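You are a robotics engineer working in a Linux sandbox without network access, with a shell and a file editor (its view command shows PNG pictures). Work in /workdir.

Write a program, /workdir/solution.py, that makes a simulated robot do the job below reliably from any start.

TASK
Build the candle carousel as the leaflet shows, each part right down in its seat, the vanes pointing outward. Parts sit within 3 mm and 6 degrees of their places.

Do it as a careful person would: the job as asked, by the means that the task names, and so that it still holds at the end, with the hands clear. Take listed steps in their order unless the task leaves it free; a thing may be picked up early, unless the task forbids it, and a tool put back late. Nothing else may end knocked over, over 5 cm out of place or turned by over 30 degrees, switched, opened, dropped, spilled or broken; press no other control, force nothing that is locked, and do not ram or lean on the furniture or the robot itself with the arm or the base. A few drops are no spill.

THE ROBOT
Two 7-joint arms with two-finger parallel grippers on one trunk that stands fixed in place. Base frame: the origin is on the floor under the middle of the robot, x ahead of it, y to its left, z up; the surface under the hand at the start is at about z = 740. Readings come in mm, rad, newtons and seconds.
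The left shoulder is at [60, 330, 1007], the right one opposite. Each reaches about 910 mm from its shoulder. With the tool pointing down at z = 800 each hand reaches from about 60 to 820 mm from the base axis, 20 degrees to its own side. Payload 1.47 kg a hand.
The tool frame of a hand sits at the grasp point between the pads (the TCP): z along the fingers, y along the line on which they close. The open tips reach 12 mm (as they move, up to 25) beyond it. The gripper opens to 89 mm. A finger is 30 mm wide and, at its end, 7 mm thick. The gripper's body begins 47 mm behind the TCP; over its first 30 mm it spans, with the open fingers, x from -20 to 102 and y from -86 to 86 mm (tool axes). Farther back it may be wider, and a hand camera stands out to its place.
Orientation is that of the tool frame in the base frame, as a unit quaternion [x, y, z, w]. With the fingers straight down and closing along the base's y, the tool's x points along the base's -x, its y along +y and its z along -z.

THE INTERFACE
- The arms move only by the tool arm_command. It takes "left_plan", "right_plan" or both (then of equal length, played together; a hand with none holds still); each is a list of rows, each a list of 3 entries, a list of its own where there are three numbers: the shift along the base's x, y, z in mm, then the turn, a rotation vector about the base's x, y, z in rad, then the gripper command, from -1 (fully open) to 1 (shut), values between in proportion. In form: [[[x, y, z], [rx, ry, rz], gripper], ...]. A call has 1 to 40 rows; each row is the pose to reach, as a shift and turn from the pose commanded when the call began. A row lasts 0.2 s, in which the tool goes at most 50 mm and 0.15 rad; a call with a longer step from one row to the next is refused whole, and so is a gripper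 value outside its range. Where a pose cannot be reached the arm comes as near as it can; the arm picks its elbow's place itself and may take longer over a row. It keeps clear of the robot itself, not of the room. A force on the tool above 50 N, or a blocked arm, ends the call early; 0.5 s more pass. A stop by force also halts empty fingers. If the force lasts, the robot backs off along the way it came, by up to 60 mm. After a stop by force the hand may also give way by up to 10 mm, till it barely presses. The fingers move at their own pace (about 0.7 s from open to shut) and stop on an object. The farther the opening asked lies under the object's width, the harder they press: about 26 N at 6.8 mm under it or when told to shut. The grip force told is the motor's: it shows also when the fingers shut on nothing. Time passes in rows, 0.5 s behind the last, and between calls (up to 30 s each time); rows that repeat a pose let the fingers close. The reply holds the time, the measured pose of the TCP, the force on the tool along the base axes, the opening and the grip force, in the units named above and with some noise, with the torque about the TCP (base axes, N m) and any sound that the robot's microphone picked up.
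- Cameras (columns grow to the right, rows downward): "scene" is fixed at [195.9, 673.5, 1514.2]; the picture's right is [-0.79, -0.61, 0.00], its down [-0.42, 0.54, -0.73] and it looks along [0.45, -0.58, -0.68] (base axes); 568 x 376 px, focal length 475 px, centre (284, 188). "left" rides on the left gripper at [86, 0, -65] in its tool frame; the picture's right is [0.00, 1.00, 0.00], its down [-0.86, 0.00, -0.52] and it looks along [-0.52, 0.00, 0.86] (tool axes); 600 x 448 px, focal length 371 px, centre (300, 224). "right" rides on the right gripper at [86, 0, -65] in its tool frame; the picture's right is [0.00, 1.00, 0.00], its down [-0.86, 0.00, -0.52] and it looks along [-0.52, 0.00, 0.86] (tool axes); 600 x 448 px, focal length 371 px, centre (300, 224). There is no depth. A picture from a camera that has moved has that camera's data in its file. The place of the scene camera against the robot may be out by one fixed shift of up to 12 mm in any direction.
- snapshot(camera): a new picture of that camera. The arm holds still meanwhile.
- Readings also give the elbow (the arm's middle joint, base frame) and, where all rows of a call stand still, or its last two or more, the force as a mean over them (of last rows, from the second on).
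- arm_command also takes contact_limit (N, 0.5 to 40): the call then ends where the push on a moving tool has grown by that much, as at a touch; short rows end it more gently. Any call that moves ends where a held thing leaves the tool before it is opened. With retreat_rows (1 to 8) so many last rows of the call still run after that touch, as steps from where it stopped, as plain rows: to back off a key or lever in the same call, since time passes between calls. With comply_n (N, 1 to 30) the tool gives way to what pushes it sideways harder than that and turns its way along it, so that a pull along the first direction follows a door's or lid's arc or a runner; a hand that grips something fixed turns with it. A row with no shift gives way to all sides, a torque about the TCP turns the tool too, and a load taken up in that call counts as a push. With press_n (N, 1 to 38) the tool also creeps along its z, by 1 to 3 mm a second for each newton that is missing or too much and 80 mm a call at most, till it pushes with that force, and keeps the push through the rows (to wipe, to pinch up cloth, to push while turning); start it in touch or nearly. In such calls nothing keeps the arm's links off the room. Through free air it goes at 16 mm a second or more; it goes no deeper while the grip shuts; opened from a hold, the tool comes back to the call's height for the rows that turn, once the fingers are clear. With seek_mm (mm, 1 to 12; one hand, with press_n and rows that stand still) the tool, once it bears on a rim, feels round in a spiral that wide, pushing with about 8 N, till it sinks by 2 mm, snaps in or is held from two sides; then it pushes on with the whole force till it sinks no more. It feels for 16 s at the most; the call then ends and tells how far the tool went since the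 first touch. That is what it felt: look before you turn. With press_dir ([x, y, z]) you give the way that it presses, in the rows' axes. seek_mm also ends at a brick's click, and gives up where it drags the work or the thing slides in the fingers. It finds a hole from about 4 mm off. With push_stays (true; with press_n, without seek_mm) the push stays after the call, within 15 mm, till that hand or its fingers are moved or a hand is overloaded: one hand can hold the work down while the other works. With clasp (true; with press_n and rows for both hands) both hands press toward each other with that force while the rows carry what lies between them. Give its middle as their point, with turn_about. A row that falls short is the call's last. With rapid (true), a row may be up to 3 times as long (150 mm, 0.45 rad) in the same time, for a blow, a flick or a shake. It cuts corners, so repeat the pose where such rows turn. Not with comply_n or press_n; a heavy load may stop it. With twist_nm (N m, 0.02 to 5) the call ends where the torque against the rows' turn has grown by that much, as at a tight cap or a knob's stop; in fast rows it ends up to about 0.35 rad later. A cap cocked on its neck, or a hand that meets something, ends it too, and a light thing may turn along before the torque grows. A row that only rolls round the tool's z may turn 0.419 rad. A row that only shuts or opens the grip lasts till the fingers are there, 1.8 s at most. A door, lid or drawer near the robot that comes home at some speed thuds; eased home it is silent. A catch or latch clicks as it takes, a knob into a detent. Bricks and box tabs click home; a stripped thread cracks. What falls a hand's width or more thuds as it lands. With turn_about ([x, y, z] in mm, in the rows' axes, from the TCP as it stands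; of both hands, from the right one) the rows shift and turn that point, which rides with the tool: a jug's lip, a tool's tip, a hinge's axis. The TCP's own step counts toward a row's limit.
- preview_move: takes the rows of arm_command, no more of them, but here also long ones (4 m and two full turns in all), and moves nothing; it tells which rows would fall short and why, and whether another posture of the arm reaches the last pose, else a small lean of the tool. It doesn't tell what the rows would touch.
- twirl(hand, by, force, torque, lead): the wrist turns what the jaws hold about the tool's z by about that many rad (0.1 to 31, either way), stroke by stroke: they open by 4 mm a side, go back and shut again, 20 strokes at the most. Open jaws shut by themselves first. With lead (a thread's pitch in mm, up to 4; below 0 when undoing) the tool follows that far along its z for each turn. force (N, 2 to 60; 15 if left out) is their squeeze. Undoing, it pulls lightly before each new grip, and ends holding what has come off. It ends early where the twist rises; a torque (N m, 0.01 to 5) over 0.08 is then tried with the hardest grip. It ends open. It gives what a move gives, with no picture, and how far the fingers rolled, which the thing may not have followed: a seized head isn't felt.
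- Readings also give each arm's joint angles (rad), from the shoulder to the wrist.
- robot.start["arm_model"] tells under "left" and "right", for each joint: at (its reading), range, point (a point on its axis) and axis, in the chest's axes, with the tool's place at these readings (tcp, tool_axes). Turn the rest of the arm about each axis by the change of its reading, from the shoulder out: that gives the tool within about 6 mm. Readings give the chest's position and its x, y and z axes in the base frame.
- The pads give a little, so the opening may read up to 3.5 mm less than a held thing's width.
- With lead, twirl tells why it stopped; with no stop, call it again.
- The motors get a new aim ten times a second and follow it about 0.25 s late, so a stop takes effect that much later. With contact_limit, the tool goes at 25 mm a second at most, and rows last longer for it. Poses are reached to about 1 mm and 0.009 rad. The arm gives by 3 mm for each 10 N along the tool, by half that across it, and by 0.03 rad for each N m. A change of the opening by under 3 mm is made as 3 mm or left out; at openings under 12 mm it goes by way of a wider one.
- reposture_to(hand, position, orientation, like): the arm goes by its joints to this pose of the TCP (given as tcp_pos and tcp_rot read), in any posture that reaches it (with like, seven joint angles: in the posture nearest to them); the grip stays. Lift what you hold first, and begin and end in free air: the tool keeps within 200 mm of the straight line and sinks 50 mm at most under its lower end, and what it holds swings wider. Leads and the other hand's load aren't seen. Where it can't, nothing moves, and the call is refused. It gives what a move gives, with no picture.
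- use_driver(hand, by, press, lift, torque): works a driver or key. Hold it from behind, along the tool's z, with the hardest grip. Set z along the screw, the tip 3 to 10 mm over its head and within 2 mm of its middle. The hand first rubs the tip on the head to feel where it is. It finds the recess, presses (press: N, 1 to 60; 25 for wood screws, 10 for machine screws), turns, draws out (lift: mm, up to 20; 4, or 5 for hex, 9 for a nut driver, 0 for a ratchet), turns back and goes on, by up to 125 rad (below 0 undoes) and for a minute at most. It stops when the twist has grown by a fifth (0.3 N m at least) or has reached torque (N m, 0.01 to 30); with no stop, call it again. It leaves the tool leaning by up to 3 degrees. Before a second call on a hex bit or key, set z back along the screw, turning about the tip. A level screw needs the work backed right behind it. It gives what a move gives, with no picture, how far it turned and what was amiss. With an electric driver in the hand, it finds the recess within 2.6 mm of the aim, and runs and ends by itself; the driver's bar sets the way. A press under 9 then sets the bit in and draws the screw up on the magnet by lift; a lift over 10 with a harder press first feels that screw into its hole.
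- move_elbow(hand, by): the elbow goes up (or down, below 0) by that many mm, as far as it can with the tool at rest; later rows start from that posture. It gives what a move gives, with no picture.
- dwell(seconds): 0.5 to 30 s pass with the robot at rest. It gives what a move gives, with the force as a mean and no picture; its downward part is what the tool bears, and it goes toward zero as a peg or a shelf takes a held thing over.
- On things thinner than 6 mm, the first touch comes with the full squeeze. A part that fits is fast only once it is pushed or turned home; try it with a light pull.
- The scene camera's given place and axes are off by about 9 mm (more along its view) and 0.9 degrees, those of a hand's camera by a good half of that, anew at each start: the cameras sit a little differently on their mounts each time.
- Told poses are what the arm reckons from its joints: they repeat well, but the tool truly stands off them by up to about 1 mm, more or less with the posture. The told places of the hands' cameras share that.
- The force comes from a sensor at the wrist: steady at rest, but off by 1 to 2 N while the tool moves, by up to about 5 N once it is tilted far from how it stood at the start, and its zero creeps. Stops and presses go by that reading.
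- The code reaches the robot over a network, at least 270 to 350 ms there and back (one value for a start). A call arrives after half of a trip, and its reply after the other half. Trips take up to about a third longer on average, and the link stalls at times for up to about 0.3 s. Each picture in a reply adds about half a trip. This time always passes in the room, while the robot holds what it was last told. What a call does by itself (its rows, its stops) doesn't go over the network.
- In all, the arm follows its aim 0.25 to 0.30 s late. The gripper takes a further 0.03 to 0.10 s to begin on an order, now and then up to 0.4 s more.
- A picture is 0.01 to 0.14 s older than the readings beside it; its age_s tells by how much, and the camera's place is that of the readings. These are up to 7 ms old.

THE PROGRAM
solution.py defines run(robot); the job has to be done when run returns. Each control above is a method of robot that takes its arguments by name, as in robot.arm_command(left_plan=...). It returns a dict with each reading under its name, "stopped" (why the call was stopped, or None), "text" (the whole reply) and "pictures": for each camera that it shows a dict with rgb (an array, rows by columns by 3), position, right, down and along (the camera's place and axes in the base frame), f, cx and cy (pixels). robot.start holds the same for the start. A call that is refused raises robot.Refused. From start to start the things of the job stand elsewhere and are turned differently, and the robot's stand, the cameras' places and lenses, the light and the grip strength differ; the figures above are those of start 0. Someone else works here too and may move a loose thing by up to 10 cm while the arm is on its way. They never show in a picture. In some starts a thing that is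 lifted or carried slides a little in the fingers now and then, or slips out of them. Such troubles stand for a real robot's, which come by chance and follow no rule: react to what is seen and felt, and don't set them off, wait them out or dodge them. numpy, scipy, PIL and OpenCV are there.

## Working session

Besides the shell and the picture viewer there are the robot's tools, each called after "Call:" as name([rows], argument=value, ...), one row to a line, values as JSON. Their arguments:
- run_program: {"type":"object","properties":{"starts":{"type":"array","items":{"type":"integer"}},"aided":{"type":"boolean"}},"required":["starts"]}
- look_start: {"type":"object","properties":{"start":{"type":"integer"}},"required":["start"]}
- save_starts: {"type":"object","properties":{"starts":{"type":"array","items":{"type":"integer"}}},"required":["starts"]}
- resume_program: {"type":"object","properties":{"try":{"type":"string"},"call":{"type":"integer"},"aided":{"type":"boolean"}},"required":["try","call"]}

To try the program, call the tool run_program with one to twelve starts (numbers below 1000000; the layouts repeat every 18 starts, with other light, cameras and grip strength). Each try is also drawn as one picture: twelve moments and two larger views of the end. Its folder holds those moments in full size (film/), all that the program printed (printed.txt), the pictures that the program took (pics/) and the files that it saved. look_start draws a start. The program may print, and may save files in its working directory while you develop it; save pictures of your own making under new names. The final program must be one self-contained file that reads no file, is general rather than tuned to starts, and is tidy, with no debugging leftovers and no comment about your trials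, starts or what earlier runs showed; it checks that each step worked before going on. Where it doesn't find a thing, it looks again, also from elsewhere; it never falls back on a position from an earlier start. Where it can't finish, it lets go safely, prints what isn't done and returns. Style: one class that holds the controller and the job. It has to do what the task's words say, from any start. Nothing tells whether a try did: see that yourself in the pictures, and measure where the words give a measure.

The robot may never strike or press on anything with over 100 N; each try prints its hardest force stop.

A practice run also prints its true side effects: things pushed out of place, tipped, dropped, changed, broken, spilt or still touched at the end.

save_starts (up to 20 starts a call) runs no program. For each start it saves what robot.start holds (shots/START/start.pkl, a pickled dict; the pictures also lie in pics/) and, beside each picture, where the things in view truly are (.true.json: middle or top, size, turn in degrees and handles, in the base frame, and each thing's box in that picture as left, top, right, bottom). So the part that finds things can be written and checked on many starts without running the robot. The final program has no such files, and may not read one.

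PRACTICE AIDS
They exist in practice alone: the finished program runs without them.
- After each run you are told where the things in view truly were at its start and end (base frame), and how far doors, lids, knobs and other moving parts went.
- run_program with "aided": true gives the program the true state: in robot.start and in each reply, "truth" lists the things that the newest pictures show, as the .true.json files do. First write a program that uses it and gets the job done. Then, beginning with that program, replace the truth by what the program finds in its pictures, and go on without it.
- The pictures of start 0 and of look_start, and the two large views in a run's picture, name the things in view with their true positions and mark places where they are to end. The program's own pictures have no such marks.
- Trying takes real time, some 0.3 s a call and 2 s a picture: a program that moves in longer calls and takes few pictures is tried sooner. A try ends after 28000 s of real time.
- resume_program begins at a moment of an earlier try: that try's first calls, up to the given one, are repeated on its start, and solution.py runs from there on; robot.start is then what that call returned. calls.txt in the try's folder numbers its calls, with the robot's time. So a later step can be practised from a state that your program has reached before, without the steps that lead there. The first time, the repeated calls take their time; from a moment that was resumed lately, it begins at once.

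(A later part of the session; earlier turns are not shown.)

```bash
            elif self.last_seen is not None:
                views += self.look_around(self.hands[int(self.last_seen[1] < 0)], self.last_seen, 340, (89,) * 3)
            if views:
                self.things += discover(views, self.missing(PARTS), self.things, self.table, fallen=True)
            self.note("SEARCH", self.missing(PARTS), self.things[-1].kind, gap(np.eye(4), located(self.things[-1])))
            if not self.missing(PARTS):
                break
        self.last_seen = None

    def loose(self, kind):
        return [item for item in self.things if item.kind == kind and item.parent is None]

    def assembly(self):
        return [item for item in self.things if lineage(item)[-1] is self.base]

    def measure_assembly(self, views, widths=(8, 4, 2)):
        """Fits the base and what is built on it to the pictures. Returns whether it was found there."""
        built, free = self.assembly(), [freedom(self.base, (2, 2, 0), (0, 0, 1))]
        for seat in self.seats:
            if seat.part and seat.kind in PLAY:
                seat.part.pose = frame(upright(seat.part.pose)[:3, :3], seat.pose[:3, 3])
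                free.append(freedom(seat.part, *PLAY[seat.kind]))
        shares = np.array([support(traces, item) for traces in [fit(views, free, built, self.things, widths)] for item in built])
        self.note("assembly", shares[:, 0] @ shares[:, 1] / max(shares[:, 1].sum(), 1), int(shares[:, 1].sum()),
                  *[gap(f.pivot @ f.rest, f.item.pose) for f in free if f.item.kind in ("base", "hub")])
        return shares[:, 0] @ shares[:, 1] >= 0.5 * shares[:, 1].sum()

    def find_base_again(self, hand):
        """Looks for the base from high up after it has been moved."""
        self.note("BASE LOST")
        self.back_out(hand)
        lowest = min(hand.pose[2, 3] - 25, *clouds([hand.load] if hand.load else [])[:, 2])
        self.line(hand, shift(z=max(TALLEST + 10 - lowest, 0)) @ hand.aim, 15)
        self.floor = TALLEST
        try:
            views = self.look_around(hand, self.base.pose[:3, 3] + (0, 0, 22), 450)
        finally:
            self.floor = TABLE
        built = self.assembly()
        others = [item for item in self.things if item.parent is None and item is not self.base]
        for item in discover(views, {"base": 1}, others, self.table) if views else []:
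            self.base.pose = upright(item.pose) @ turn("z", 180 * (item.pose[:3, 0] @ built[0].pose[:3, 0] < 0))
        if not views or not self.measure_assembly(views, (14, 7, 3, 2)):
            raise RuntimeError("the base wasn't found again")

    def measure_load(self, hand, views, keep=False):
        """Fits the held part to the pictures, both as it was held and as if it had slid. Returns whether it has slid."""
        item = hand.load
        start, axis, fits = item.pose, item.pose[:3, 2], []
        pivot = shift(z=tip(hand.opening) - 10) @ turn("y", np.degrees(np.arctan2(-axis[0], -axis[2])))
        spin = 3 if item.kind in ("turntable", "hub") else 0.3
        for shifts, swing, widths in (((0.4, 0.3, 0.05), 1, (8, 4, 2)), ((2, 0.3, 2), 2.5, (16, 8, 4, 2))):
            item.pose = start
            traces = fit(views, [freedom(item, shifts, (0.3, swing, spin), pivot)], [item], self.things, widths)
            fits.append((support(traces, item)[0], item.pose))
        self.note("load", item.kind, *[x for share, pose in fits for x in (share, gap(inv(pivot) @ start, inv(pivot) @ pose))])
        slid = fits[1][0] > fits[0][0] + 0.1
        share, pose = fits[int(slid)]
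        item.pose = start if keep else pose
        if share < 0.4:
            raise RuntimeError(f"the {item.kind} lies askew in the fingers")
        return slid

    def show_load(self, hand):
        """Measures the held part against the bare table, where its far end shows clearly."""
        end = (inv(hand.camera.pose) @ hand.load.pose)[:3, 3]
        pixels = project(end) + np.vstack([circle(12, 6), circle(30, 12)])
        others, poses = [item for item in self.things if item is not hand.load], []
        for x, y, z in product(range(-180, 181, 45), range(-225, 226, 45), (0, 60)):
            view = SimpleNamespace(hand=hand, tool=shift(x, y, z) @ hand.aim)
            eye, aim = apply(located(hand.camera, view), np.array([0 * end, end]))
            behind = eye + (aim - eye) * (eye[2] - TABLE) / max(eye[2] - aim[2], 1)
            if on_table(self.table + (0, 0, 40), behind) and not first_hits(view, others, pixels)[2].any():
                poses.append(view.tool)
        for view in self.view_from(hand, np.array(poses)) if poses else []:
            self.measure_load(hand, [view])

    def measure_seated(self, seat, views):
        """How well a part shows in its seat, in how many points, and the pose in which it fits the pictures best."""
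        item = seat.part
        start = item.pose
        free = freedom(item, (0.4, 0.4, 3), (3, 3, 2) if seat.kind in ("vane", "hub") else (1, 1, 1))
        share, length = support(fit(views, [free], [item], self.things, (10, 5, 2)), item)
        measured, item.pose = item.pose, start
        self.note("SEATED", seat.kind, share, length, gap(start, measured))
        return share, length, measured

    # ------------------------------------------------------------ planning

    def carrier(self, seat):
        return next(item for item in self.assembly() if item.kind == seat.on)

    def seat_pose(self, seat):
        return located(self.carrier(seat)) @ seat.pose

    def assess_visits(self, hand, goals, option, *ignored):
        """Costs of going to each goal along the fingers, to take a part there or leave it, and of lifting from there."""
        ways = np.stack([goals @ shift(z=-back) for back in (HOVER, 50, 25, 0)] + [shift(z=LIFT) @ goals], 1)
        return self.assess(hand, ways, hand_boxes(option.width + option.play, option.width), self.obstacles(*ignored))

    def assess_seat(self, hand, seat, held, *ignored, slack=0.0):
        """Costs of putting a part into a seat in each of its spins, with the tool at this pose in the part's frame."""
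        grip = GRIPS[seat.kind]
        goals = np.array([self.seat_pose(seat) @ turn("z", spin) @ held for spin in grip.spins])
        ways = np.stack([shift(z=hover_height(seat) * share) @ goals for share in (1, 0.6, 0.3, 0)]
                        + [goals @ shift(z=-back) for back in (30, RETREAT)], 1)
        return self.assess(hand, ways, hand_boxes(grip.width + 6, grip.width), self.obstacles(*ignored), slack)

    def cheapest(self, item, options, onward):
        """The cheapest hand and grasp for a part, given a function that tells the costs of where it may go then."""
        best = SimpleNamespace(cost=np.inf)
        for option, hand in product(options, self.hands):
            cost = option.cost + (hand.side * centre(item)[1] < 0) + item.failures.get((hand.name, round(option.cost)), 0)
            if cost < best.cost - 0.3 and norm(centre(item)[:2] - hand.arm.points[0, :2]) < 900:
                poses = np.array([turn("z", spin) @ option.pose for spin in option.spins])
                picks, starts = self.assess_visits(hand, item.pose @ poses, option, item)
                if cost + picks.min() < best.cost:
                    places, ends = onward(hand, option)
                    totals = cost + picks[:, None] + places + 0.12 * (
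                        norm(starts[:, None] - ends, axis=2) + norm(starts - hand.angles, axis=1)[:, None])
                    k, end = np.unravel_index(totals.argmin(), totals.shape)
                    if totals[k, end] < best.cost:
                        best = SimpleNamespace(cost=totals[k, end], hand=hand, item=item, grasp=option, held=poses[k],
                                               angles=starts[k], end=end, origin=item.pose)
        return best

    def plan_seating(self, items, seats, enough=12):
        """A plan to put one of the parts into one of the seats: the first that is cheap enough, or else the cheapest."""
        best = SimpleNamespace(cost=np.inf)
        for seat, item in product(seats, items):
            options = [option for option in grasps(item) if option.fit_for_seat]
            plan = self.cheapest(item, options, lambda hand, option: self.assess_seat(hand, seat, option.pose, item))
            plan.seat = seat
            best = min(best, plan, key=lambda other: other.cost)
            if best.cost < enough:
                break
        return best

    def free_places(self, item, rest):
        """Poses in which a part could rest on the table with room round it, those near the base first."""
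        points, level = self.obstacles(item)[::5, :2], shift(*-apply(rest, middle(item.kind)[None])[0, :2], TABLE) @ rest
        spots = [np.array(spot, float) for spot in product(range(400, 701, 30), range(-540, 541, 30))]
        spots = [spot for spot in spots if on_table(self.table + (0, 0, 90), spot)]
        clear = np.array([min(norm(points - spot, axis=1).min() - np.ptp(cloud(item.kind), axis=0).max() / 2, 50) for spot in spots])
        chosen = []
        for k in np.argsort(norm(np.array(spots) - (500, self.base.pose[1, 3]), axis=1) - 8 * clear):
            if clear[k] > 10 and len(chosen) < 4 and all(norm(spots[k] - spot) > 90 for spot in chosen):
                chosen.append(spots[k])
        return [[shift(*spot) @ turn("z", yaw) @ level for yaw in range(0, 360, 45)] for spot in chosen]

    def plan_relay(self, item, seats):
        """A plan to move a part that can't go straight into a seat to a place from which it can."""
        options, start = grasps(item), item.pose
        for targets in self.free_places(item, shift(*-start[:2, 3], -TABLE) @ start):
            onward = []
            for item.pose in targets:
                onward.append(self.plan_seating([item], seats[:1]).cost)
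            item.pose = start

            def put_down(hand, option):
                costs, angles = self.assess_visits(hand, np.array(targets) @ option.pose, option, item)
                return costs + onward, angles
            plan = self.cheapest(item, options, put_down) if min(onward) < 16 else None
            if plan and plan.cost < np.inf:
                plan.target = targets[plan.end]
                return plan
        return None

    # ------------------------------------------------------------ handling

    def refit(self, item, views, widths):
        """Fits a loose part to the pictures. Returns whether the last of them shows it."""
        lying = item.kind == "vane" or item.pose[2, 2] < 0.95
        free = freedom(item, (4, 4, 0.3 * lying), (2.5 * lying, 2.5 * lying, 5))
        fit(views, [free], [item], self.things, widths)
        fitted = item.pose
        share, length = support(fit(views[-1:], [freedom(item, 0.7, 0.7)], [item], self.things, (5, 2)), item)
        self.note("refit", item.kind, round(share, 2), length, gap(free.pivot @ free.rest, fitted), gap(fitted, item.pose)[:3])
        item.pose = fitted
        if share < 0.45 and length > 15:
            self.lose(item)
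            raise RuntimeError(f"the {item.kind} has been moved")

    def pick(self, plan):
        hand, item, option = plan.hand, plan.item, plan.grasp
        hand.plan = plan
        self.travel(hand, item.pose @ plan.held @ shift(z=-HOVER), plan.angles, option.width + option.play)
        views = [self.snap(hand)]
        self.refit(item, views, (14, 7, 3, 2))
        hand.way_out = hand.aim
        for back, step in ((22, 12), (0, 4)):
            if self.line(hand, item.pose @ plan.held @ shift(z=-back), step, contact_limit=4):
                raise RuntimeError(f"the fingers met something beside the {item.kind}")
            views.append(self.snap(hand))
            self.refit(item, views, (7, 3, 2))
        standing = inv(hand.pose) @ item.pose
        self.set_grip(hand, 0)
        self.note("gripped", item.kind, hand.opening, gap(inv(plan.held), standing))
        if not min(option.width, GRIPS[item.kind].width) - 3.5 < hand.opening < option.width + 2:
            self.set_grip(hand, option.width + option.play)
            raise RuntimeError(f"the grip on the {item.kind} isn't right")
        # The pads centre the part and turn it flat to them; within their plane it stays as it stood.
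        pads = shift(z=tip(option.width) - 8)
        offset = gap(np.eye(4), inv(pads) @ standing @ plan.held @ pads) * (1, 0, 1, 0, 1, 0)
        plan.origin = item.pose
        item.pose, item.parent, hand.load = pads @ screw(offset) @ inv(plan.held @ pads), hand, item
        hand.way_out = shift(z=LIFT) @ hand.aim
        self.back_out(hand)

    def release(self, hand, pose, parent=None, play=6):
        item, hand.load = hand.load, None
        item.pose, item.parent = pose, parent
        self.set_grip(hand, max(hand.opening, hand.plan.grasp.width) + play)
        hand.way_out = hand.aim @ shift(z=-RETREAT)

    def set_down(self, hand, targets):
        """Leaves the held part at the best of some poses."""
        goals = np.array(targets) @ inv(hand.load.pose)
        costs, angles = self.assess_visits(hand, goals, hand.plan.grasp)
        k = costs.argmin() if costs.min() < np.inf else 0
        self.travel(hand, shift(z=LIFT) @ goals[k], inverse(hand.arm, hand.side, shift(z=LIFT) @ goals[k:k + 1], angles[k:k + 1]
                                                             if costs[k] < np.inf else None)[0][0])
        hand.way_out = hand.aim
        if not self.line(hand, shift(z=12) @ goals[k], 5, contact_limit=3):
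            self.line(hand, shift(z=-2) @ goals[k], 1.5, contact_limit=2.5)
        self.release(hand, targets[k])
        self.back_out(hand)

    def over(self, hand, seat, height, aside=shift()):
        """The tool pose that holds the part so high over its seat."""
        return self.seat_pose(seat) @ aside @ shift(z=height) @ hand.plan.spin @ inv(hand.load.pose)

    def offset(self, hand, seat):
        """Where the held part is, seen from its seat."""
        return (inv(self.seat_pose(seat)) @ located(hand.load))[:3, 3]

    def hover(self, hand, seat):
        """Brings the held part over its seat and measures both. Returns the picture."""
        for _ in range(3):
            costs, angles = self.assess_seat(hand, seat, inv(hand.load.pose), slack=2)
            k = np.argmin(costs + 0.12 * norm(angles - hand.angles, axis=1))
            if np.isinf(costs[k]):
                raise RuntimeError(f"the {seat.kind}'s seat can't be reached")
            hand.plan.spin = turn("z", GRIPS[seat.kind].spins[k])
            self.travel(hand, self.over(hand, seat, hover_height(seat)), angles[k])
            if seat.kind == "spindle":
                self.show_load(hand)
                self.travel(hand, self.over(hand, seat, hover_height(seat)), angles[k])
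            views = [self.snap(hand)]
            slid = self.measure_load(hand, views, keep=seat.kind == "spindle")
            if not self.measure_assembly(views, (14, 7, 3, 2)):
                self.find_base_again(hand)
            elif not (slid and seat.kind == "spindle"):
                return views
        raise RuntimeError(f"the {seat.kind} and its seat can't be measured")

    def enter(self, hand, seat, rim):
        """Feels for the hole at one of a seat's rims. Returns the offset from the seat's axis at which the part went in."""
        sight = (inv(self.seat_pose(seat)) @ located(hand.camera))[:3, 3] - self.offset(hand, seat)
        along = sight[:2] / norm(sight[:2])
        lean = 0 if rim == seat.rims[0] else 1 / (seat.rims[0] - rim)
        for k, (ahead, across) in enumerate(FEELING):
            x, y = ahead * along + across * along[::-1] * (-1, 1)
            aside = screw(np.array([x, y, rim, lean * y, -lean * x, 0])) @ shift(z=-rim)
            self.line(hand, self.over(hand, seat, rim + 3, aside), 2, **({} if k else {"contact_limit": 4}))
            above = self.offset(hand, seat)
            self.line(hand, self.over(hand, seat, rim - 6, aside), 1, contact_limit=6)
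            height = self.offset(hand, seat)[2] - rim
            self.note("try", seat.kind, (ahead, across), above - (x, y, rim + 3), self.offset(hand, seat) - (x, y, rim))
            if height < -4:
                return aside
            if height > 0.8:
                # The part hangs lower than it seemed, which means farther along the line of sight.
                hand.load.pose = hand.load.pose @ shift(*-hand.plan.spin[:3, :3].T @ sight * height / sight[2])
            self.line(hand, shift(z=3 - min(height, 0)) @ hand.aim, 3)
        return None

    def insert(self, hand, seat, views):
        """Lowers the held part through the rims of its seat. Returns whether it has gone down to the bottom."""
        spindle, aside = seat.kind == "spindle", shift()
        hand.way_out = hand.aim
        for rim in seat.rims:
            first = rim == seat.rims[0]
            self.line(hand, self.over(hand, seat, rim + (6 if first else 18), aside), 5, contact_limit=6)
            views = views[:1] + [self.snap(hand)]
            if self.measure_load(hand, views[1:], keep=spindle and first) and spindle and first:
                return False
            if not self.measure_assembly(views[1:] + views[:1]):
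                return False
            aside = self.enter(hand, seat, rim)
            if aside is None:
                return False
        for limit in (6, 10, 14):
            self.line(hand, self.over(hand, seat, -4, aside), 1.2, contact_limit=limit)
            self.note("DOWN", seat.kind, self.offset(hand, seat))
            if self.offset(hand, seat)[2] < 1.5:
                break
        found = self.measure_assembly([self.snap(hand)])
        offset = self.offset(hand, seat)
        return found and norm(offset[:2]) < 5 and offset[2] < min(seat.rims[-1] - 3, 8)

    def place(self, hand, seat):
        """Puts the held part into a seat and checks that it sits right down in it."""
        for _ in range(3):
            if self.insert(hand, seat, self.hover(hand, seat)):
                break
            self.note("AGAIN", seat.kind)
            self.back_out(hand)
            self.show_load(hand)
        else:
            raise RuntimeError(f"the {seat.kind} doesn't go into its seat")
        seat.part = hand.load
        self.release(hand, seat.pose @ hand.plan.spin, self.carrier(seat))
        views = [self.snap(hand)]
        self.back_out(hand)
        views.append(self.snap(hand))
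        self.measure_assembly(views)
        self.check_seat(seat, views)

    def check_seat(self, seat, views):
        """Counts a part as loose again if the pictures show it standing proud of its seat, or as lost if it's gone."""
        share, length, measured = self.measure_seated(seat, views)
        gone, proud = share < 0.25, measured[2, 3] - seat.pose[2, 3] > 2.8 and share > 0.5
        if length > 30 and (gone or proud) and not any(item.parent is seat.part for item in self.things):
            item, seat.part = seat.part, None
            item.pose, item.parent = located(item.parent) @ measured, None
            if gone:
                self.lose(item)
            raise RuntimeError(f"a {seat.kind} isn't right down in its seat")

    def draw_base_in(self, towards):
        """Slides the base a little nearer to a shoulder, by an empty candle cup. Returns whether there was room for it."""
        built = self.assembly()
        others = self.obstacles(*built)
        others = others[others[:, 2] < TABLE + 50, :2] - self.base.pose[:2, 3]
        moves = sorted(np.vstack([circle(44, 24), circle(30, 24)]), key=lambda move: norm(self.base.pose[:2, 3] + move - towards))
        moves = [move for move in moves if move[0] < -20 and norm(others - move, axis=1).min() > 121]
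        cups = [self.seat_pose(seat) for seat in self.seats if seat.kind == "candle" and not seat.part]
        if not moves or not cups:
            return False
        move, option = shift(*moves[0]), grasp(0, None, 21, 9, ROUND)
        cup = max(cups, key=lambda pose: pose[:2, 3] @ moves[0])
        goals = np.array([cup @ shift(z=-33) @ turn("z", spin) @ other.pose for other in square_grasps("candle")[:7] for spin in ROUND])
        choices = []
        for hand in self.hands:
            costs, angles = self.assess_visits(hand, goals, option)
            costs += self.assess_visits(hand, move @ goals, option, *built)[0]
            choices.append((costs.min(), hand, goals[costs.argmin()], angles[costs.argmin()]))
        cost, hand, goal, angles = min(choices, key=lambda choice: choice[0])
        if np.isinf(cost):
            return False
        self.note("DRAG", hand.name, cost, moves[0])
        held = inv(self.base.pose) @ goal
        self.travel(hand, goal @ shift(z=-HOVER), angles, 30)
        if not self.measure_assembly([self.snap(hand)], (14, 7, 3, 2)):
            self.find_base_again(hand)
            return True
        hand.way_out = hand.aim
        if self.line(hand, self.base.pose @ held, 5, contact_limit=4):
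            raise RuntimeError("the fingers met something beside the cup")
        self.set_grip(hand, 0)
        before, self.drawn_in = hand.pose[:2, 3], True
        self.line(hand, move @ hand.aim, 3, contact_limit=15)
        self.base.pose = shift(*hand.pose[:2, 3] - before) @ self.base.pose
        self.set_grip(hand, 30)
        hand.way_out = hand.aim @ shift(z=-HOVER)
        self.back_out(hand)
        if not self.measure_assembly([self.snap(hand)], (24, 12, 6, 3, 2)):
            self.find_base_again(hand)
        return True

    # ------------------------------------------------------------ building

    def put_in(self, kind):
        """Gets one more part of this kind into its seat, or at least prepares the way for that."""
        if not self.loose(kind) or self.last_seen is not None:
            self.search()
        items = sorted(self.loose(kind), key=lambda item: centre(item)[0] - 20 * centre(item)[2])
        if not items:
            raise RuntimeError(f"a {kind} can't be found")
        seats = [seat for seat in self.seats if seat.kind == kind and not seat.part]
        if kind != "vane":
            seats = [max(seats, key=lambda seat: self.seat_pose(seat)[0, 3])]
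        plan = self.plan_seating(items, seats)
        shoulder = self.hands[int(centre(items[0])[1] < 0)].arm.points[0, :2]
        if kind == "candle" and plan.cost > 6 and not self.drawn_in and self.base.pose[0, 3] > 580 and self.draw_base_in(shoulder):
            return
        if plan.cost < np.inf:
            self.note("PLAN", kind, plan.hand.name, round(plan.cost, 1), "pitch", round(np.degrees(np.arcsin(plan.held[2, 0]))))
            self.carry_out(plan, lambda: self.place(plan.hand, plan.seat))
            return
        for item in items:
            relay = self.plan_relay(item, seats)
            if relay:
                self.note("RELAY", kind, relay.hand.name, round(relay.cost, 1), relay.target[:3, 3])
                self.carry_out(relay, lambda: self.set_down(relay.hand, [relay.target]))
                return
        if self.base.pose[0, 3] < 560 or not self.draw_base_in(shoulder):
            raise RuntimeError(f"no {kind} can be reached and put in")

    def carry_out(self, plan, put):
        """Picks a part and puts it somewhere. A hand and grasp that fail count as dearer from then on."""
        key, failures = (plan.hand.name, round(plan.grasp.cost)), plan.item.failures
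        failures[key] = failures.get(key, 0) + 2
        self.pick(plan)
        put()
        del failures[key]

    def let_go(self):
        """Leaves tight spots and puts down what a hand holds: where it came from, or on a free place."""
        for hand in self.hands:
            self.back_out(hand)
            if hand.load:
                self.set_down(hand, [hand.plan.origin])

    def inspect(self):
        """Looks at the finished carousel from several sides and checks every seat."""
        point = self.base.pose[:3, 3] + (0, 0, 100)
        views = [view for hand in self.hands[::-1] for view in self.look_around(hand, point, 340, (89,) * 3, pitches=(-30, -15, 0))]
        self.measure_assembly(views)
        for seat in self.seats[::-1]:
            self.check_seat(seat, views)

    def build(self):
        """Works through the leaflet's steps, and has another go where something goes wrong."""
        setbacks = {}
        while True:
            kind = next((seat.kind for seat in self.seats if not seat.part), None)
            filled = sum(seat.part is not None for seat in self.seats)
            setbacks[filled] = setbacks.get(filled, -1) + 1
            if setbacks[filled] > 7:
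                return
            try:
                self.let_go()
                if kind is None:
                    return self.inspect()
                self.put_in(kind)
            except (RuntimeError, self.robot.Refused) as trouble:
                self.note("TROUBLE", trouble)
                print("Setback:", trouble)

    def run(self):
        for step in (self.survey, self.build, self.let_go, *(partial(self.park, hand) for hand in self.hands)):
            try:
                if self.base or step != self.build:
                    step()
            except (RuntimeError, self.robot.Refused) as trouble:
                self.note("TROUBLE", trouble)
                print("Stopped:", trouble)
        undone = [seat.kind for seat in self.seats if not seat.part]
        print("Not in their seats: " + ", ".join(undone) if undone else "The carousel is built.")


def run(robot):
    CarouselBuilder(robot).run()
EOF
python - <<'EOF'
def sub(p,*pairs):
    s=open(p).read()
    for a,b in pairs:
        assert a in s,(p,a)
        s=s.replace(a,b)
    open(p,'w').write(s)
sub('/workdir/src/a_geom.py',('from functools import cache\n','from contextlib import suppress\nfrom functools import cache, partial\n'))
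sub('/workdir/src/b_parts.py',('pieces=SHAPES[kind] if pieces is None else pieces)','pieces=SHAPES[kind] if pieces is None else pieces, failures={})'))
sub('/workdir/dev/wrap.py',('self.held(t)','any(t is h.load for h in self.hands)'),('if norm(off) > (4.5 if kind == "vane" else 2.2):','if norm(off) > (7.5 if kind == "vane" else 2.2):'))
EOF
cat > tmp/p1.py <<'EOF'
from p2 import *
def snap_rest(t):
    if t.kind=='vane':
        e=Rotation.from_matrix(t.pose[:3,:3]).as_euler('ZYX',degrees=True)
        r=min((r for r,_ in RESTS['vane']),key=lambda r:abs(np.degrees(np.arctan2(r[2,1],r[2,2]))-e[2]))
        t.pose=shift(*t.pose[:2,3],TABLE)@turn('z',e[0])@r
for d in [DIRS[int(a)] for a in sys.argv[1:]]:
    J=world(d); out=[]; t0=time.time()
    J.table=np.array([[-1,0,290],[1,0,-1000],[0,1,-640],[0,-1,-640.]])
    for t in J.things: snap_rest(t)
    def carry(plan,put):
        item=plan.item
        if hasattr(plan,'target'): out.append('RELAY%s:%.0f'%(plan.target[:2,3].round(),plan.cost)); item.pose=plan.target; return
        out.append(f"{item.kind[:2]}-{plan.hand.name[0]}{pitch(plan.held):.0f}{'f' if item.kind=='vane' and plan.held[1,1]<0 else ''}:{plan.cost:.0f}")
        item.parent=J.carrier(plan.seat); item.pose=plan.seat.pose; plan.seat.part=item
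    class Drag(Exception): pass
    def note(*w):
        if w[0]=='DRAG':
            out.append('DRAG%s:%.0f%s'%(w[1][0],w[2],w[3].round())); J.base.pose=shift(*w[3])@J.base.pose; J.drawn_in=True; raise Drag()
    J.carry_out=carry; J.note=note
    for _ in range(30):
        seat=next((s for s in J.seats if not s.part),None)
        if not seat: break
        if not J.loose(seat.kind): seat.part=thing('candle',shift()); out.append('none'); continue
        try: J.put_in(seat.kind)
        except Drag: pass
        except RuntimeError as e:
            out.append('FAIL'); item=J.loose(seat.kind)[0]; item.parent=J.carrier(seat); item.pose=seat.pose; seat.part=item
    print(int(d[-2:])%18,J.base.pose[:2,3].round(),'%.0fs'%(time.time()-t0),*out,flush=True)
EOF
dev/build.sh; cd tmp; (OMP_NUM_THREADS=1 timeout 560 python p1.py 0 3 10 5 1 > o1.txt 2>&1 &  OMP_NUM_THREADS=1 timeout 560 python p1.py 6 13 11 4 8 > o2.txt 2>&1; wait); cat o1.txt o2.txt
```

```text
0 [667. -84.] 48s tu-l8:2 tr-r-0:2 tr-l16:3 tr-l-0:7 pi-l8:1 pi-l25:3 be-l25:6 sp-l25:4 ca-r55:10 ca-r-0:3 ca-r-8:2 ca-r-8:1 hu-l16:2 va-r8f:8 va-r-8f:5 va-r8:6 va-r8f:9 va-r25:6 va-r16f:9
3 [614. -33.] 85s tu-l-0:0 tr-l-0:2 tr-l25:8 tr-l25:5 pi-l8:1 pi-l-0:1 be-l-0:1 sp-l8:3 ca-r-0:3 ca-r-0:6 ca-r-8:2 ca-r-8:2 hu-l16:2 va-r-0f:7 va-r-8f:6 va-r-8f:6 va-r-8:6 va-r-25:9 RELAY[367.   3.]:6 va-r-8:5
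10 [655. -36.] 155s tu-r-0:0 tr-l8:2 tr-l-0:2 tr-l25:4 pi-l16:2 pi-l8:1 be-l8:2 sp-l16:3 ca-r-0:5 RELAY[460. -30.]:8 ca-l45:7 ca-r-8:1 none hu-l16:2 va-r-16:8 va-r8:6 va-r-25f:9 va-r-16:7 va-r8:5 RELAY[387. -13.]:8 va-r8f:7
5 [555.   5.] 42s tu-l-0:0 tr-l-0:1 tr-l-0:1 tr-l35:8 pi-l8:1 pi-l-0:1 be-l-0:0 sp-l-0:3 ca-r-8:1 ca-r-0:3 ca-r-8:1 ca-r-8:1 hu-l16:2 va-r8:5 va-r8:5 va-r8:5 va-r8:6 va-r8:6 RELAY[358. 169.]:11 va-l8:4
1 [599. -71.] 58s tu-l-0:0 tr-l8:2 tr-l-0:5 tr-l25:4 pi-l8:1 pi-l-0:0 be-l-0:1 sp-l16:3 ca-r-8:2 ca-r-0:3 ca-r-8:1 ca-r-8:1 hu-r-0:0 va-r-8f:5 va-r-8f:5 va-r-8f:6 va-r-8f:7 va-r8:8 RELAY[401.  76.]:7 va-l-16:6
6 [568.   3.] 43s tu-l-0:0 tr-l-0:1 tr-l16:4 tr-l-0:1 pi-l8:1 pi-l-0:1 be-l25:5 sp-l-0:3 ca-r-0:4 ca-r-8:2 ca-r-8:2 ca-r-8:2 hu-l-0:0 va-r8:4 va-r-0f:7 va-r8:6 va-r-0f:8 va-r-8f:6 RELAY[398. 196.]:8 va-l-0:4
16 [658.  16.] 256s tu-l-0:0 tr-l-0:1 tr-l8:2 FAIL pi-l-0:0 pi-l8:1 be-l8:1 sp-l16:3 RELAY[460.  90.]:7 ca-l55:7 ca-r45:6 ca-r-8:2 ca-r-8:1 hu-l8:1 va-r16f:10 va-r8:5 va-r8:8 va-r-16:9 va-l45f:15 RELAY[474.  44.]:11 va-l35:5
13 [660. -36.] 152s tu-l8:1 tr-l8:2 tr-l8:3 tr-l25:5 pi-l16:2 pi-l-0:0 be-l25:4 sp-l16:4 ca-r55:7 RELAY[460.  -0.]:6 ca-l45:5 ca-r-8:1 ca-r-8:1 hu-l16:2 va-r-16:9 va-r8:5 va-r8:6 va-r16f:9 va-r-16:8 RELAY[386. -17.]:7 va-r8:3
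4 [566.  64.] 86s tu-l-0:0 tr-l-0:1 tr-l16:4 tr-l-0:1 pi-l-0:0 pi-l-0:0 be-l-0:1 sp-l-0:2 ca-r-8:2 RELAY[400. 180.]:2 ca-l-8:1 ca-r-8:1 ca-r-8:1 hu-l-0:0 va-l8:4 va-r25:6 va-r8:5 va-r-16:5 va-l35f:14 RELAY[388. 255.]:5 va-l-8:5
```

```bash
cd /workdir; ls; wc -l src/*.py dev/*; ls runs | tail; cat dev/build.sh
```

```text
dev
pics
runs
shots
solution.py
src
start0
tmp
   57 src/a_geom.py
   95 src/b_parts.py
  178 src/c_vision.py
  153 src/d_search.py
  227 src/e_plan.py
  720 src/f_job.py
    2 dev/build.sh
   73 dev/wrap.py
 1505 total
011_start2
011_start9
012_start1
012_start17
012_start2
012_start4
012_start5
012_start6
012_start8
012_start9
#!/bin/bash
cd /workdir; cat src/*.py dev/wrap.py > solution.py; python -c "import solution"
```

```bash
cd /workdir; cat src/a_geom.py src/b_parts.py
```

```text
"""Builds the candle carousel with two arms, guided by the cameras on the hands.

Lengths are in mm and poses are 4 x 4 matrices. A part's frame has z up and its origin under its middle.
"""
from contextlib import suppress
from functools import cache, partial
from itertools import product
from types import SimpleNamespace

import cv2
import numpy as np
from numpy.linalg import inv, norm
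from scipy.spatial import ConvexHull
from scipy.spatial.transform import Rotation

TABLE = 740.0
SIDE = {"left": 1, "right": -1}


# ---------------------------------------------------------------- geometry

def frame(turn, at):
    """Pose(s) from rotation matrices and positions."""
    pose = np.zeros(np.shape(turn)[:-2] + (4, 4))
    pose[..., :3, :3], pose[..., :3, 3], pose[..., 3, 3] = turn, at, 1
    return pose


def shift(x=0.0, y=0.0, z=0.0):
    return frame(np.eye(3), (x, y, z))


def screw(step):
    """Pose from a shift and a rotation vector."""
    return frame(Rotation.from_rotvec(step[3:]).as_matrix(), step[:3])


def turn(axis, degrees):
    return screw(np.radians(degrees) * np.eye(6)["xyz".index(axis) + 3])


def gap(start, end):
    """Shift and rotation vector that lead from one pose to another, in the outer axes."""
    relative = end[..., :3, :3] @ np.swapaxes(start[..., :3, :3], -1, -2)
    return np.concatenate([end[..., :3, 3] - start[..., :3, 3], Rotation.from_matrix(relative).as_rotvec()], -1)


def between(start, end, share):
    step = gap(start, end) * share
    return frame(screw(step)[:3, :3] @ start[:3, :3], start[:3, 3] + step[:3])


def apply(pose, points):
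    return points @ np.swapaxes(pose[..., :3, :3], -1, -2) + pose[..., None, :3, 3]


DOWN = turn("y", 180)


# ---------------------------------------------------------------- shapes

def lathe(*profile, at=(0, 0), corners=32, phase=0.0):
    """Corner points of a body of revolution, from (radius, height) pairs."""
    angles = np.radians(phase + np.arange(corners) * 360 / corners)
    return np.array([(at[0] + r * np.cos(a), at[1] + r * np.sin(a), z) for r, z in profile for a in angles])


def block(xs, ys, zs):
    return np.array(list(product(xs, ys, zs)), float)


def circle(radius, count, phase=0.0):
    return lathe((radius, 0), corners=count, phase=phase)[:, :2]


def piece(colour, points, traced=True):
    """A convex piece of one colour. Only the outlines of traced pieces are sought in pictures."""
    flat = np.ptp(points[:, 2]) == 0
    hull = ConvexHull(np.vstack([points, points - (0, 0, 0.01)]) if flat else points)
    return SimpleNamespace(colour=colour, points=points, traced=traced, flat=flat,
                           planes=np.unique(hull.equations.round(5), axis=0))


def plate(colour, outline, height):
    """An upright prism that is traced by the rim of its top."""
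    return [piece(colour, np.vstack([outline, outline + (0, 0, height)]), False), piece(colour, outline + (0, 0, height))]


def hole(radius, z, at=(0, 0), **form):
    return piece("dark", lathe((radius, z), at=at, **form))


def rack(length, width, height, screws):
    return [piece("brown", block((-length / 2, length / 2), (-width / 2, width / 2), (0, height)))] + [
        piece("white", lathe((3.2, height + 0.5), at=(x, 0))) for x in (-screws, screws)]


def tip(opening):
    """How far the fingers reach beyond the tool's origin."""
    return np.sqrt(55 ** 2 - (opening / 2 - 9) ** 2) - 30


def fingers(opening):
    end, pieces = tip(opening) - 2.2, []
    for side in (-1, 1):
        for x, ys, zs, traced in ((14.8, (0.13, 2.25), (-38, 1.13), True), (15.67, (2.25, 7), (-38, 0), True),
                                  (7.5, (7, 14), (-38, -8.9), True), (22, (2, 40), (-50, -32), False)):
            pieces.append(piece("black", block((-x, x), side * (opening / 2 + np.array(ys)), end + np.array(zs)), traced))
    return pieces


CUPS, PILLAR_HOLES, TREE_HOLES, VANE_HOLES = circle(85, 4, 45), circle(66, 2), circle(30, 3, 90), circle(18.5, 6)
BLADE = np.array([(x, s * y, z) for x, y in ((34, 9.1), (87.8, 20.8), (97.8, 12)) for s in (-1, 1) for z in (-1, 1)])
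SHAPES = {
    "base": plate("brown", lathe((116.9, 0), corners=8, phase=22.5), 22) + [hole(5.28, 21.7, at) for at in PILLAR_HOLES]
    + [piece("brass", lathe((14.3, 24.6))), piece("brass", lathe((2.5, 24), (2.5, 32)), False)]
    + [piece("brass", lathe(*form, at=at)) for at in CUPS for form in ([(17.2, 24.6)], [(10.5, 24), (10.5, 40)])],
    "turntable": plate("white", lathe((43.7, 0), corners=64), 10) + [hole(3.05, 9.6, at) for at in TREE_HOLES]
    + [piece("white", lathe((9, 10), (9, 32)), False), hole(3.1, 31)],
    "tree": [piece("green", lathe((11.35, 13.5), (11.35, 23.4))), piece("green", lathe((9.1, 23.4), (9.1, 34.8))),
             piece("green", lathe((6.55, 34.8), (6.55, 42.4), (0.8, 55.5))), piece("brown", lathe((1.9, 0), (2.7, 0.8), (2.7, 13.5)))],
    "pillar": [piece("wood", lathe((9, 13), (9, 133))), piece("wood", lathe((5, 133), (5, 143.5), (4, 146))),
               piece("wood", lathe((4, 0), (5, 2.5), (5, 13)))]
    + [piece("red", lathe((9.05, z - 1.6), (9.05, z + 1.6))) for z in (26.8, 34.8, 110.7, 118.7)],
    "beam": plate("red", block((-82, 82), (-12, 12), [0]), 14) + [hole(3.4, 13.3)] + [hole(5.4, 13.3, at) for at in PILLAR_HOLES],
    "spindle": [piece("brass", lathe((1.8, 0), (2.8, 2), (2.8, 127))), piece("brass", lathe((7.9, 127), (7.9, 141))),
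                piece("brass", lathe((2.8, 141), (2.8, 161), (1.8, 164)))],
    "candle": [piece("red", lathe((5.65, 0), (6.75, 1.1), (6.75, 60), (2.3, 67)))],
    "hub": plate("red", lathe((27.3, 0), corners=48), 16) + [hole(3.2, 15.5)]
    + [hole(5.33, 15.5, at, corners=4, phase=45 + 60 * k) for k, at in enumerate(VANE_HOLES)],
    "vane": [piece("wood", block((-4.9, 36.6), (-5, 5), (0, 11.5))), piece("wood", apply(shift(z=5.6) @ turn("x", 30), BLADE)),
             piece("wood", block((-3.5, 3.5), (-3.5, 3.5), (-11.7, 0)))],
    "vane rack": rack(200, 22, 22, 92), "candle rack": rack(210, 30, 19, 97),
    "pillar rack": rack(180, 30, 29.5, 82), "tree rack": rack(170, 30, 13.5, 77),
    "leaflet": [piece("paper", apply(turn("y", 29.8), block((0, 3), (-213, 213), (0, 305))))],
}


def thing(kind, pose, parent=None, pieces=None):
    """Something with a pose, which is relative to its parent (a hand or the part it sits on) if it has one."""
    return SimpleNamespace(kind=kind, pose=pose, parent=parent, pieces=SHAPES[kind] if pieces is None else pieces, failures={})


def located(item, view=None):
    """Pose in the base frame. A view's hand counts where it was when the picture was taken."""
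    if view is not None and item is view.hand:
        return view.tool
    return item.pose if item.parent is None else located(item.parent, view) @ item.pose


def lineage(item):
    return [] if item is None else [item] + lineage(item.parent)
```

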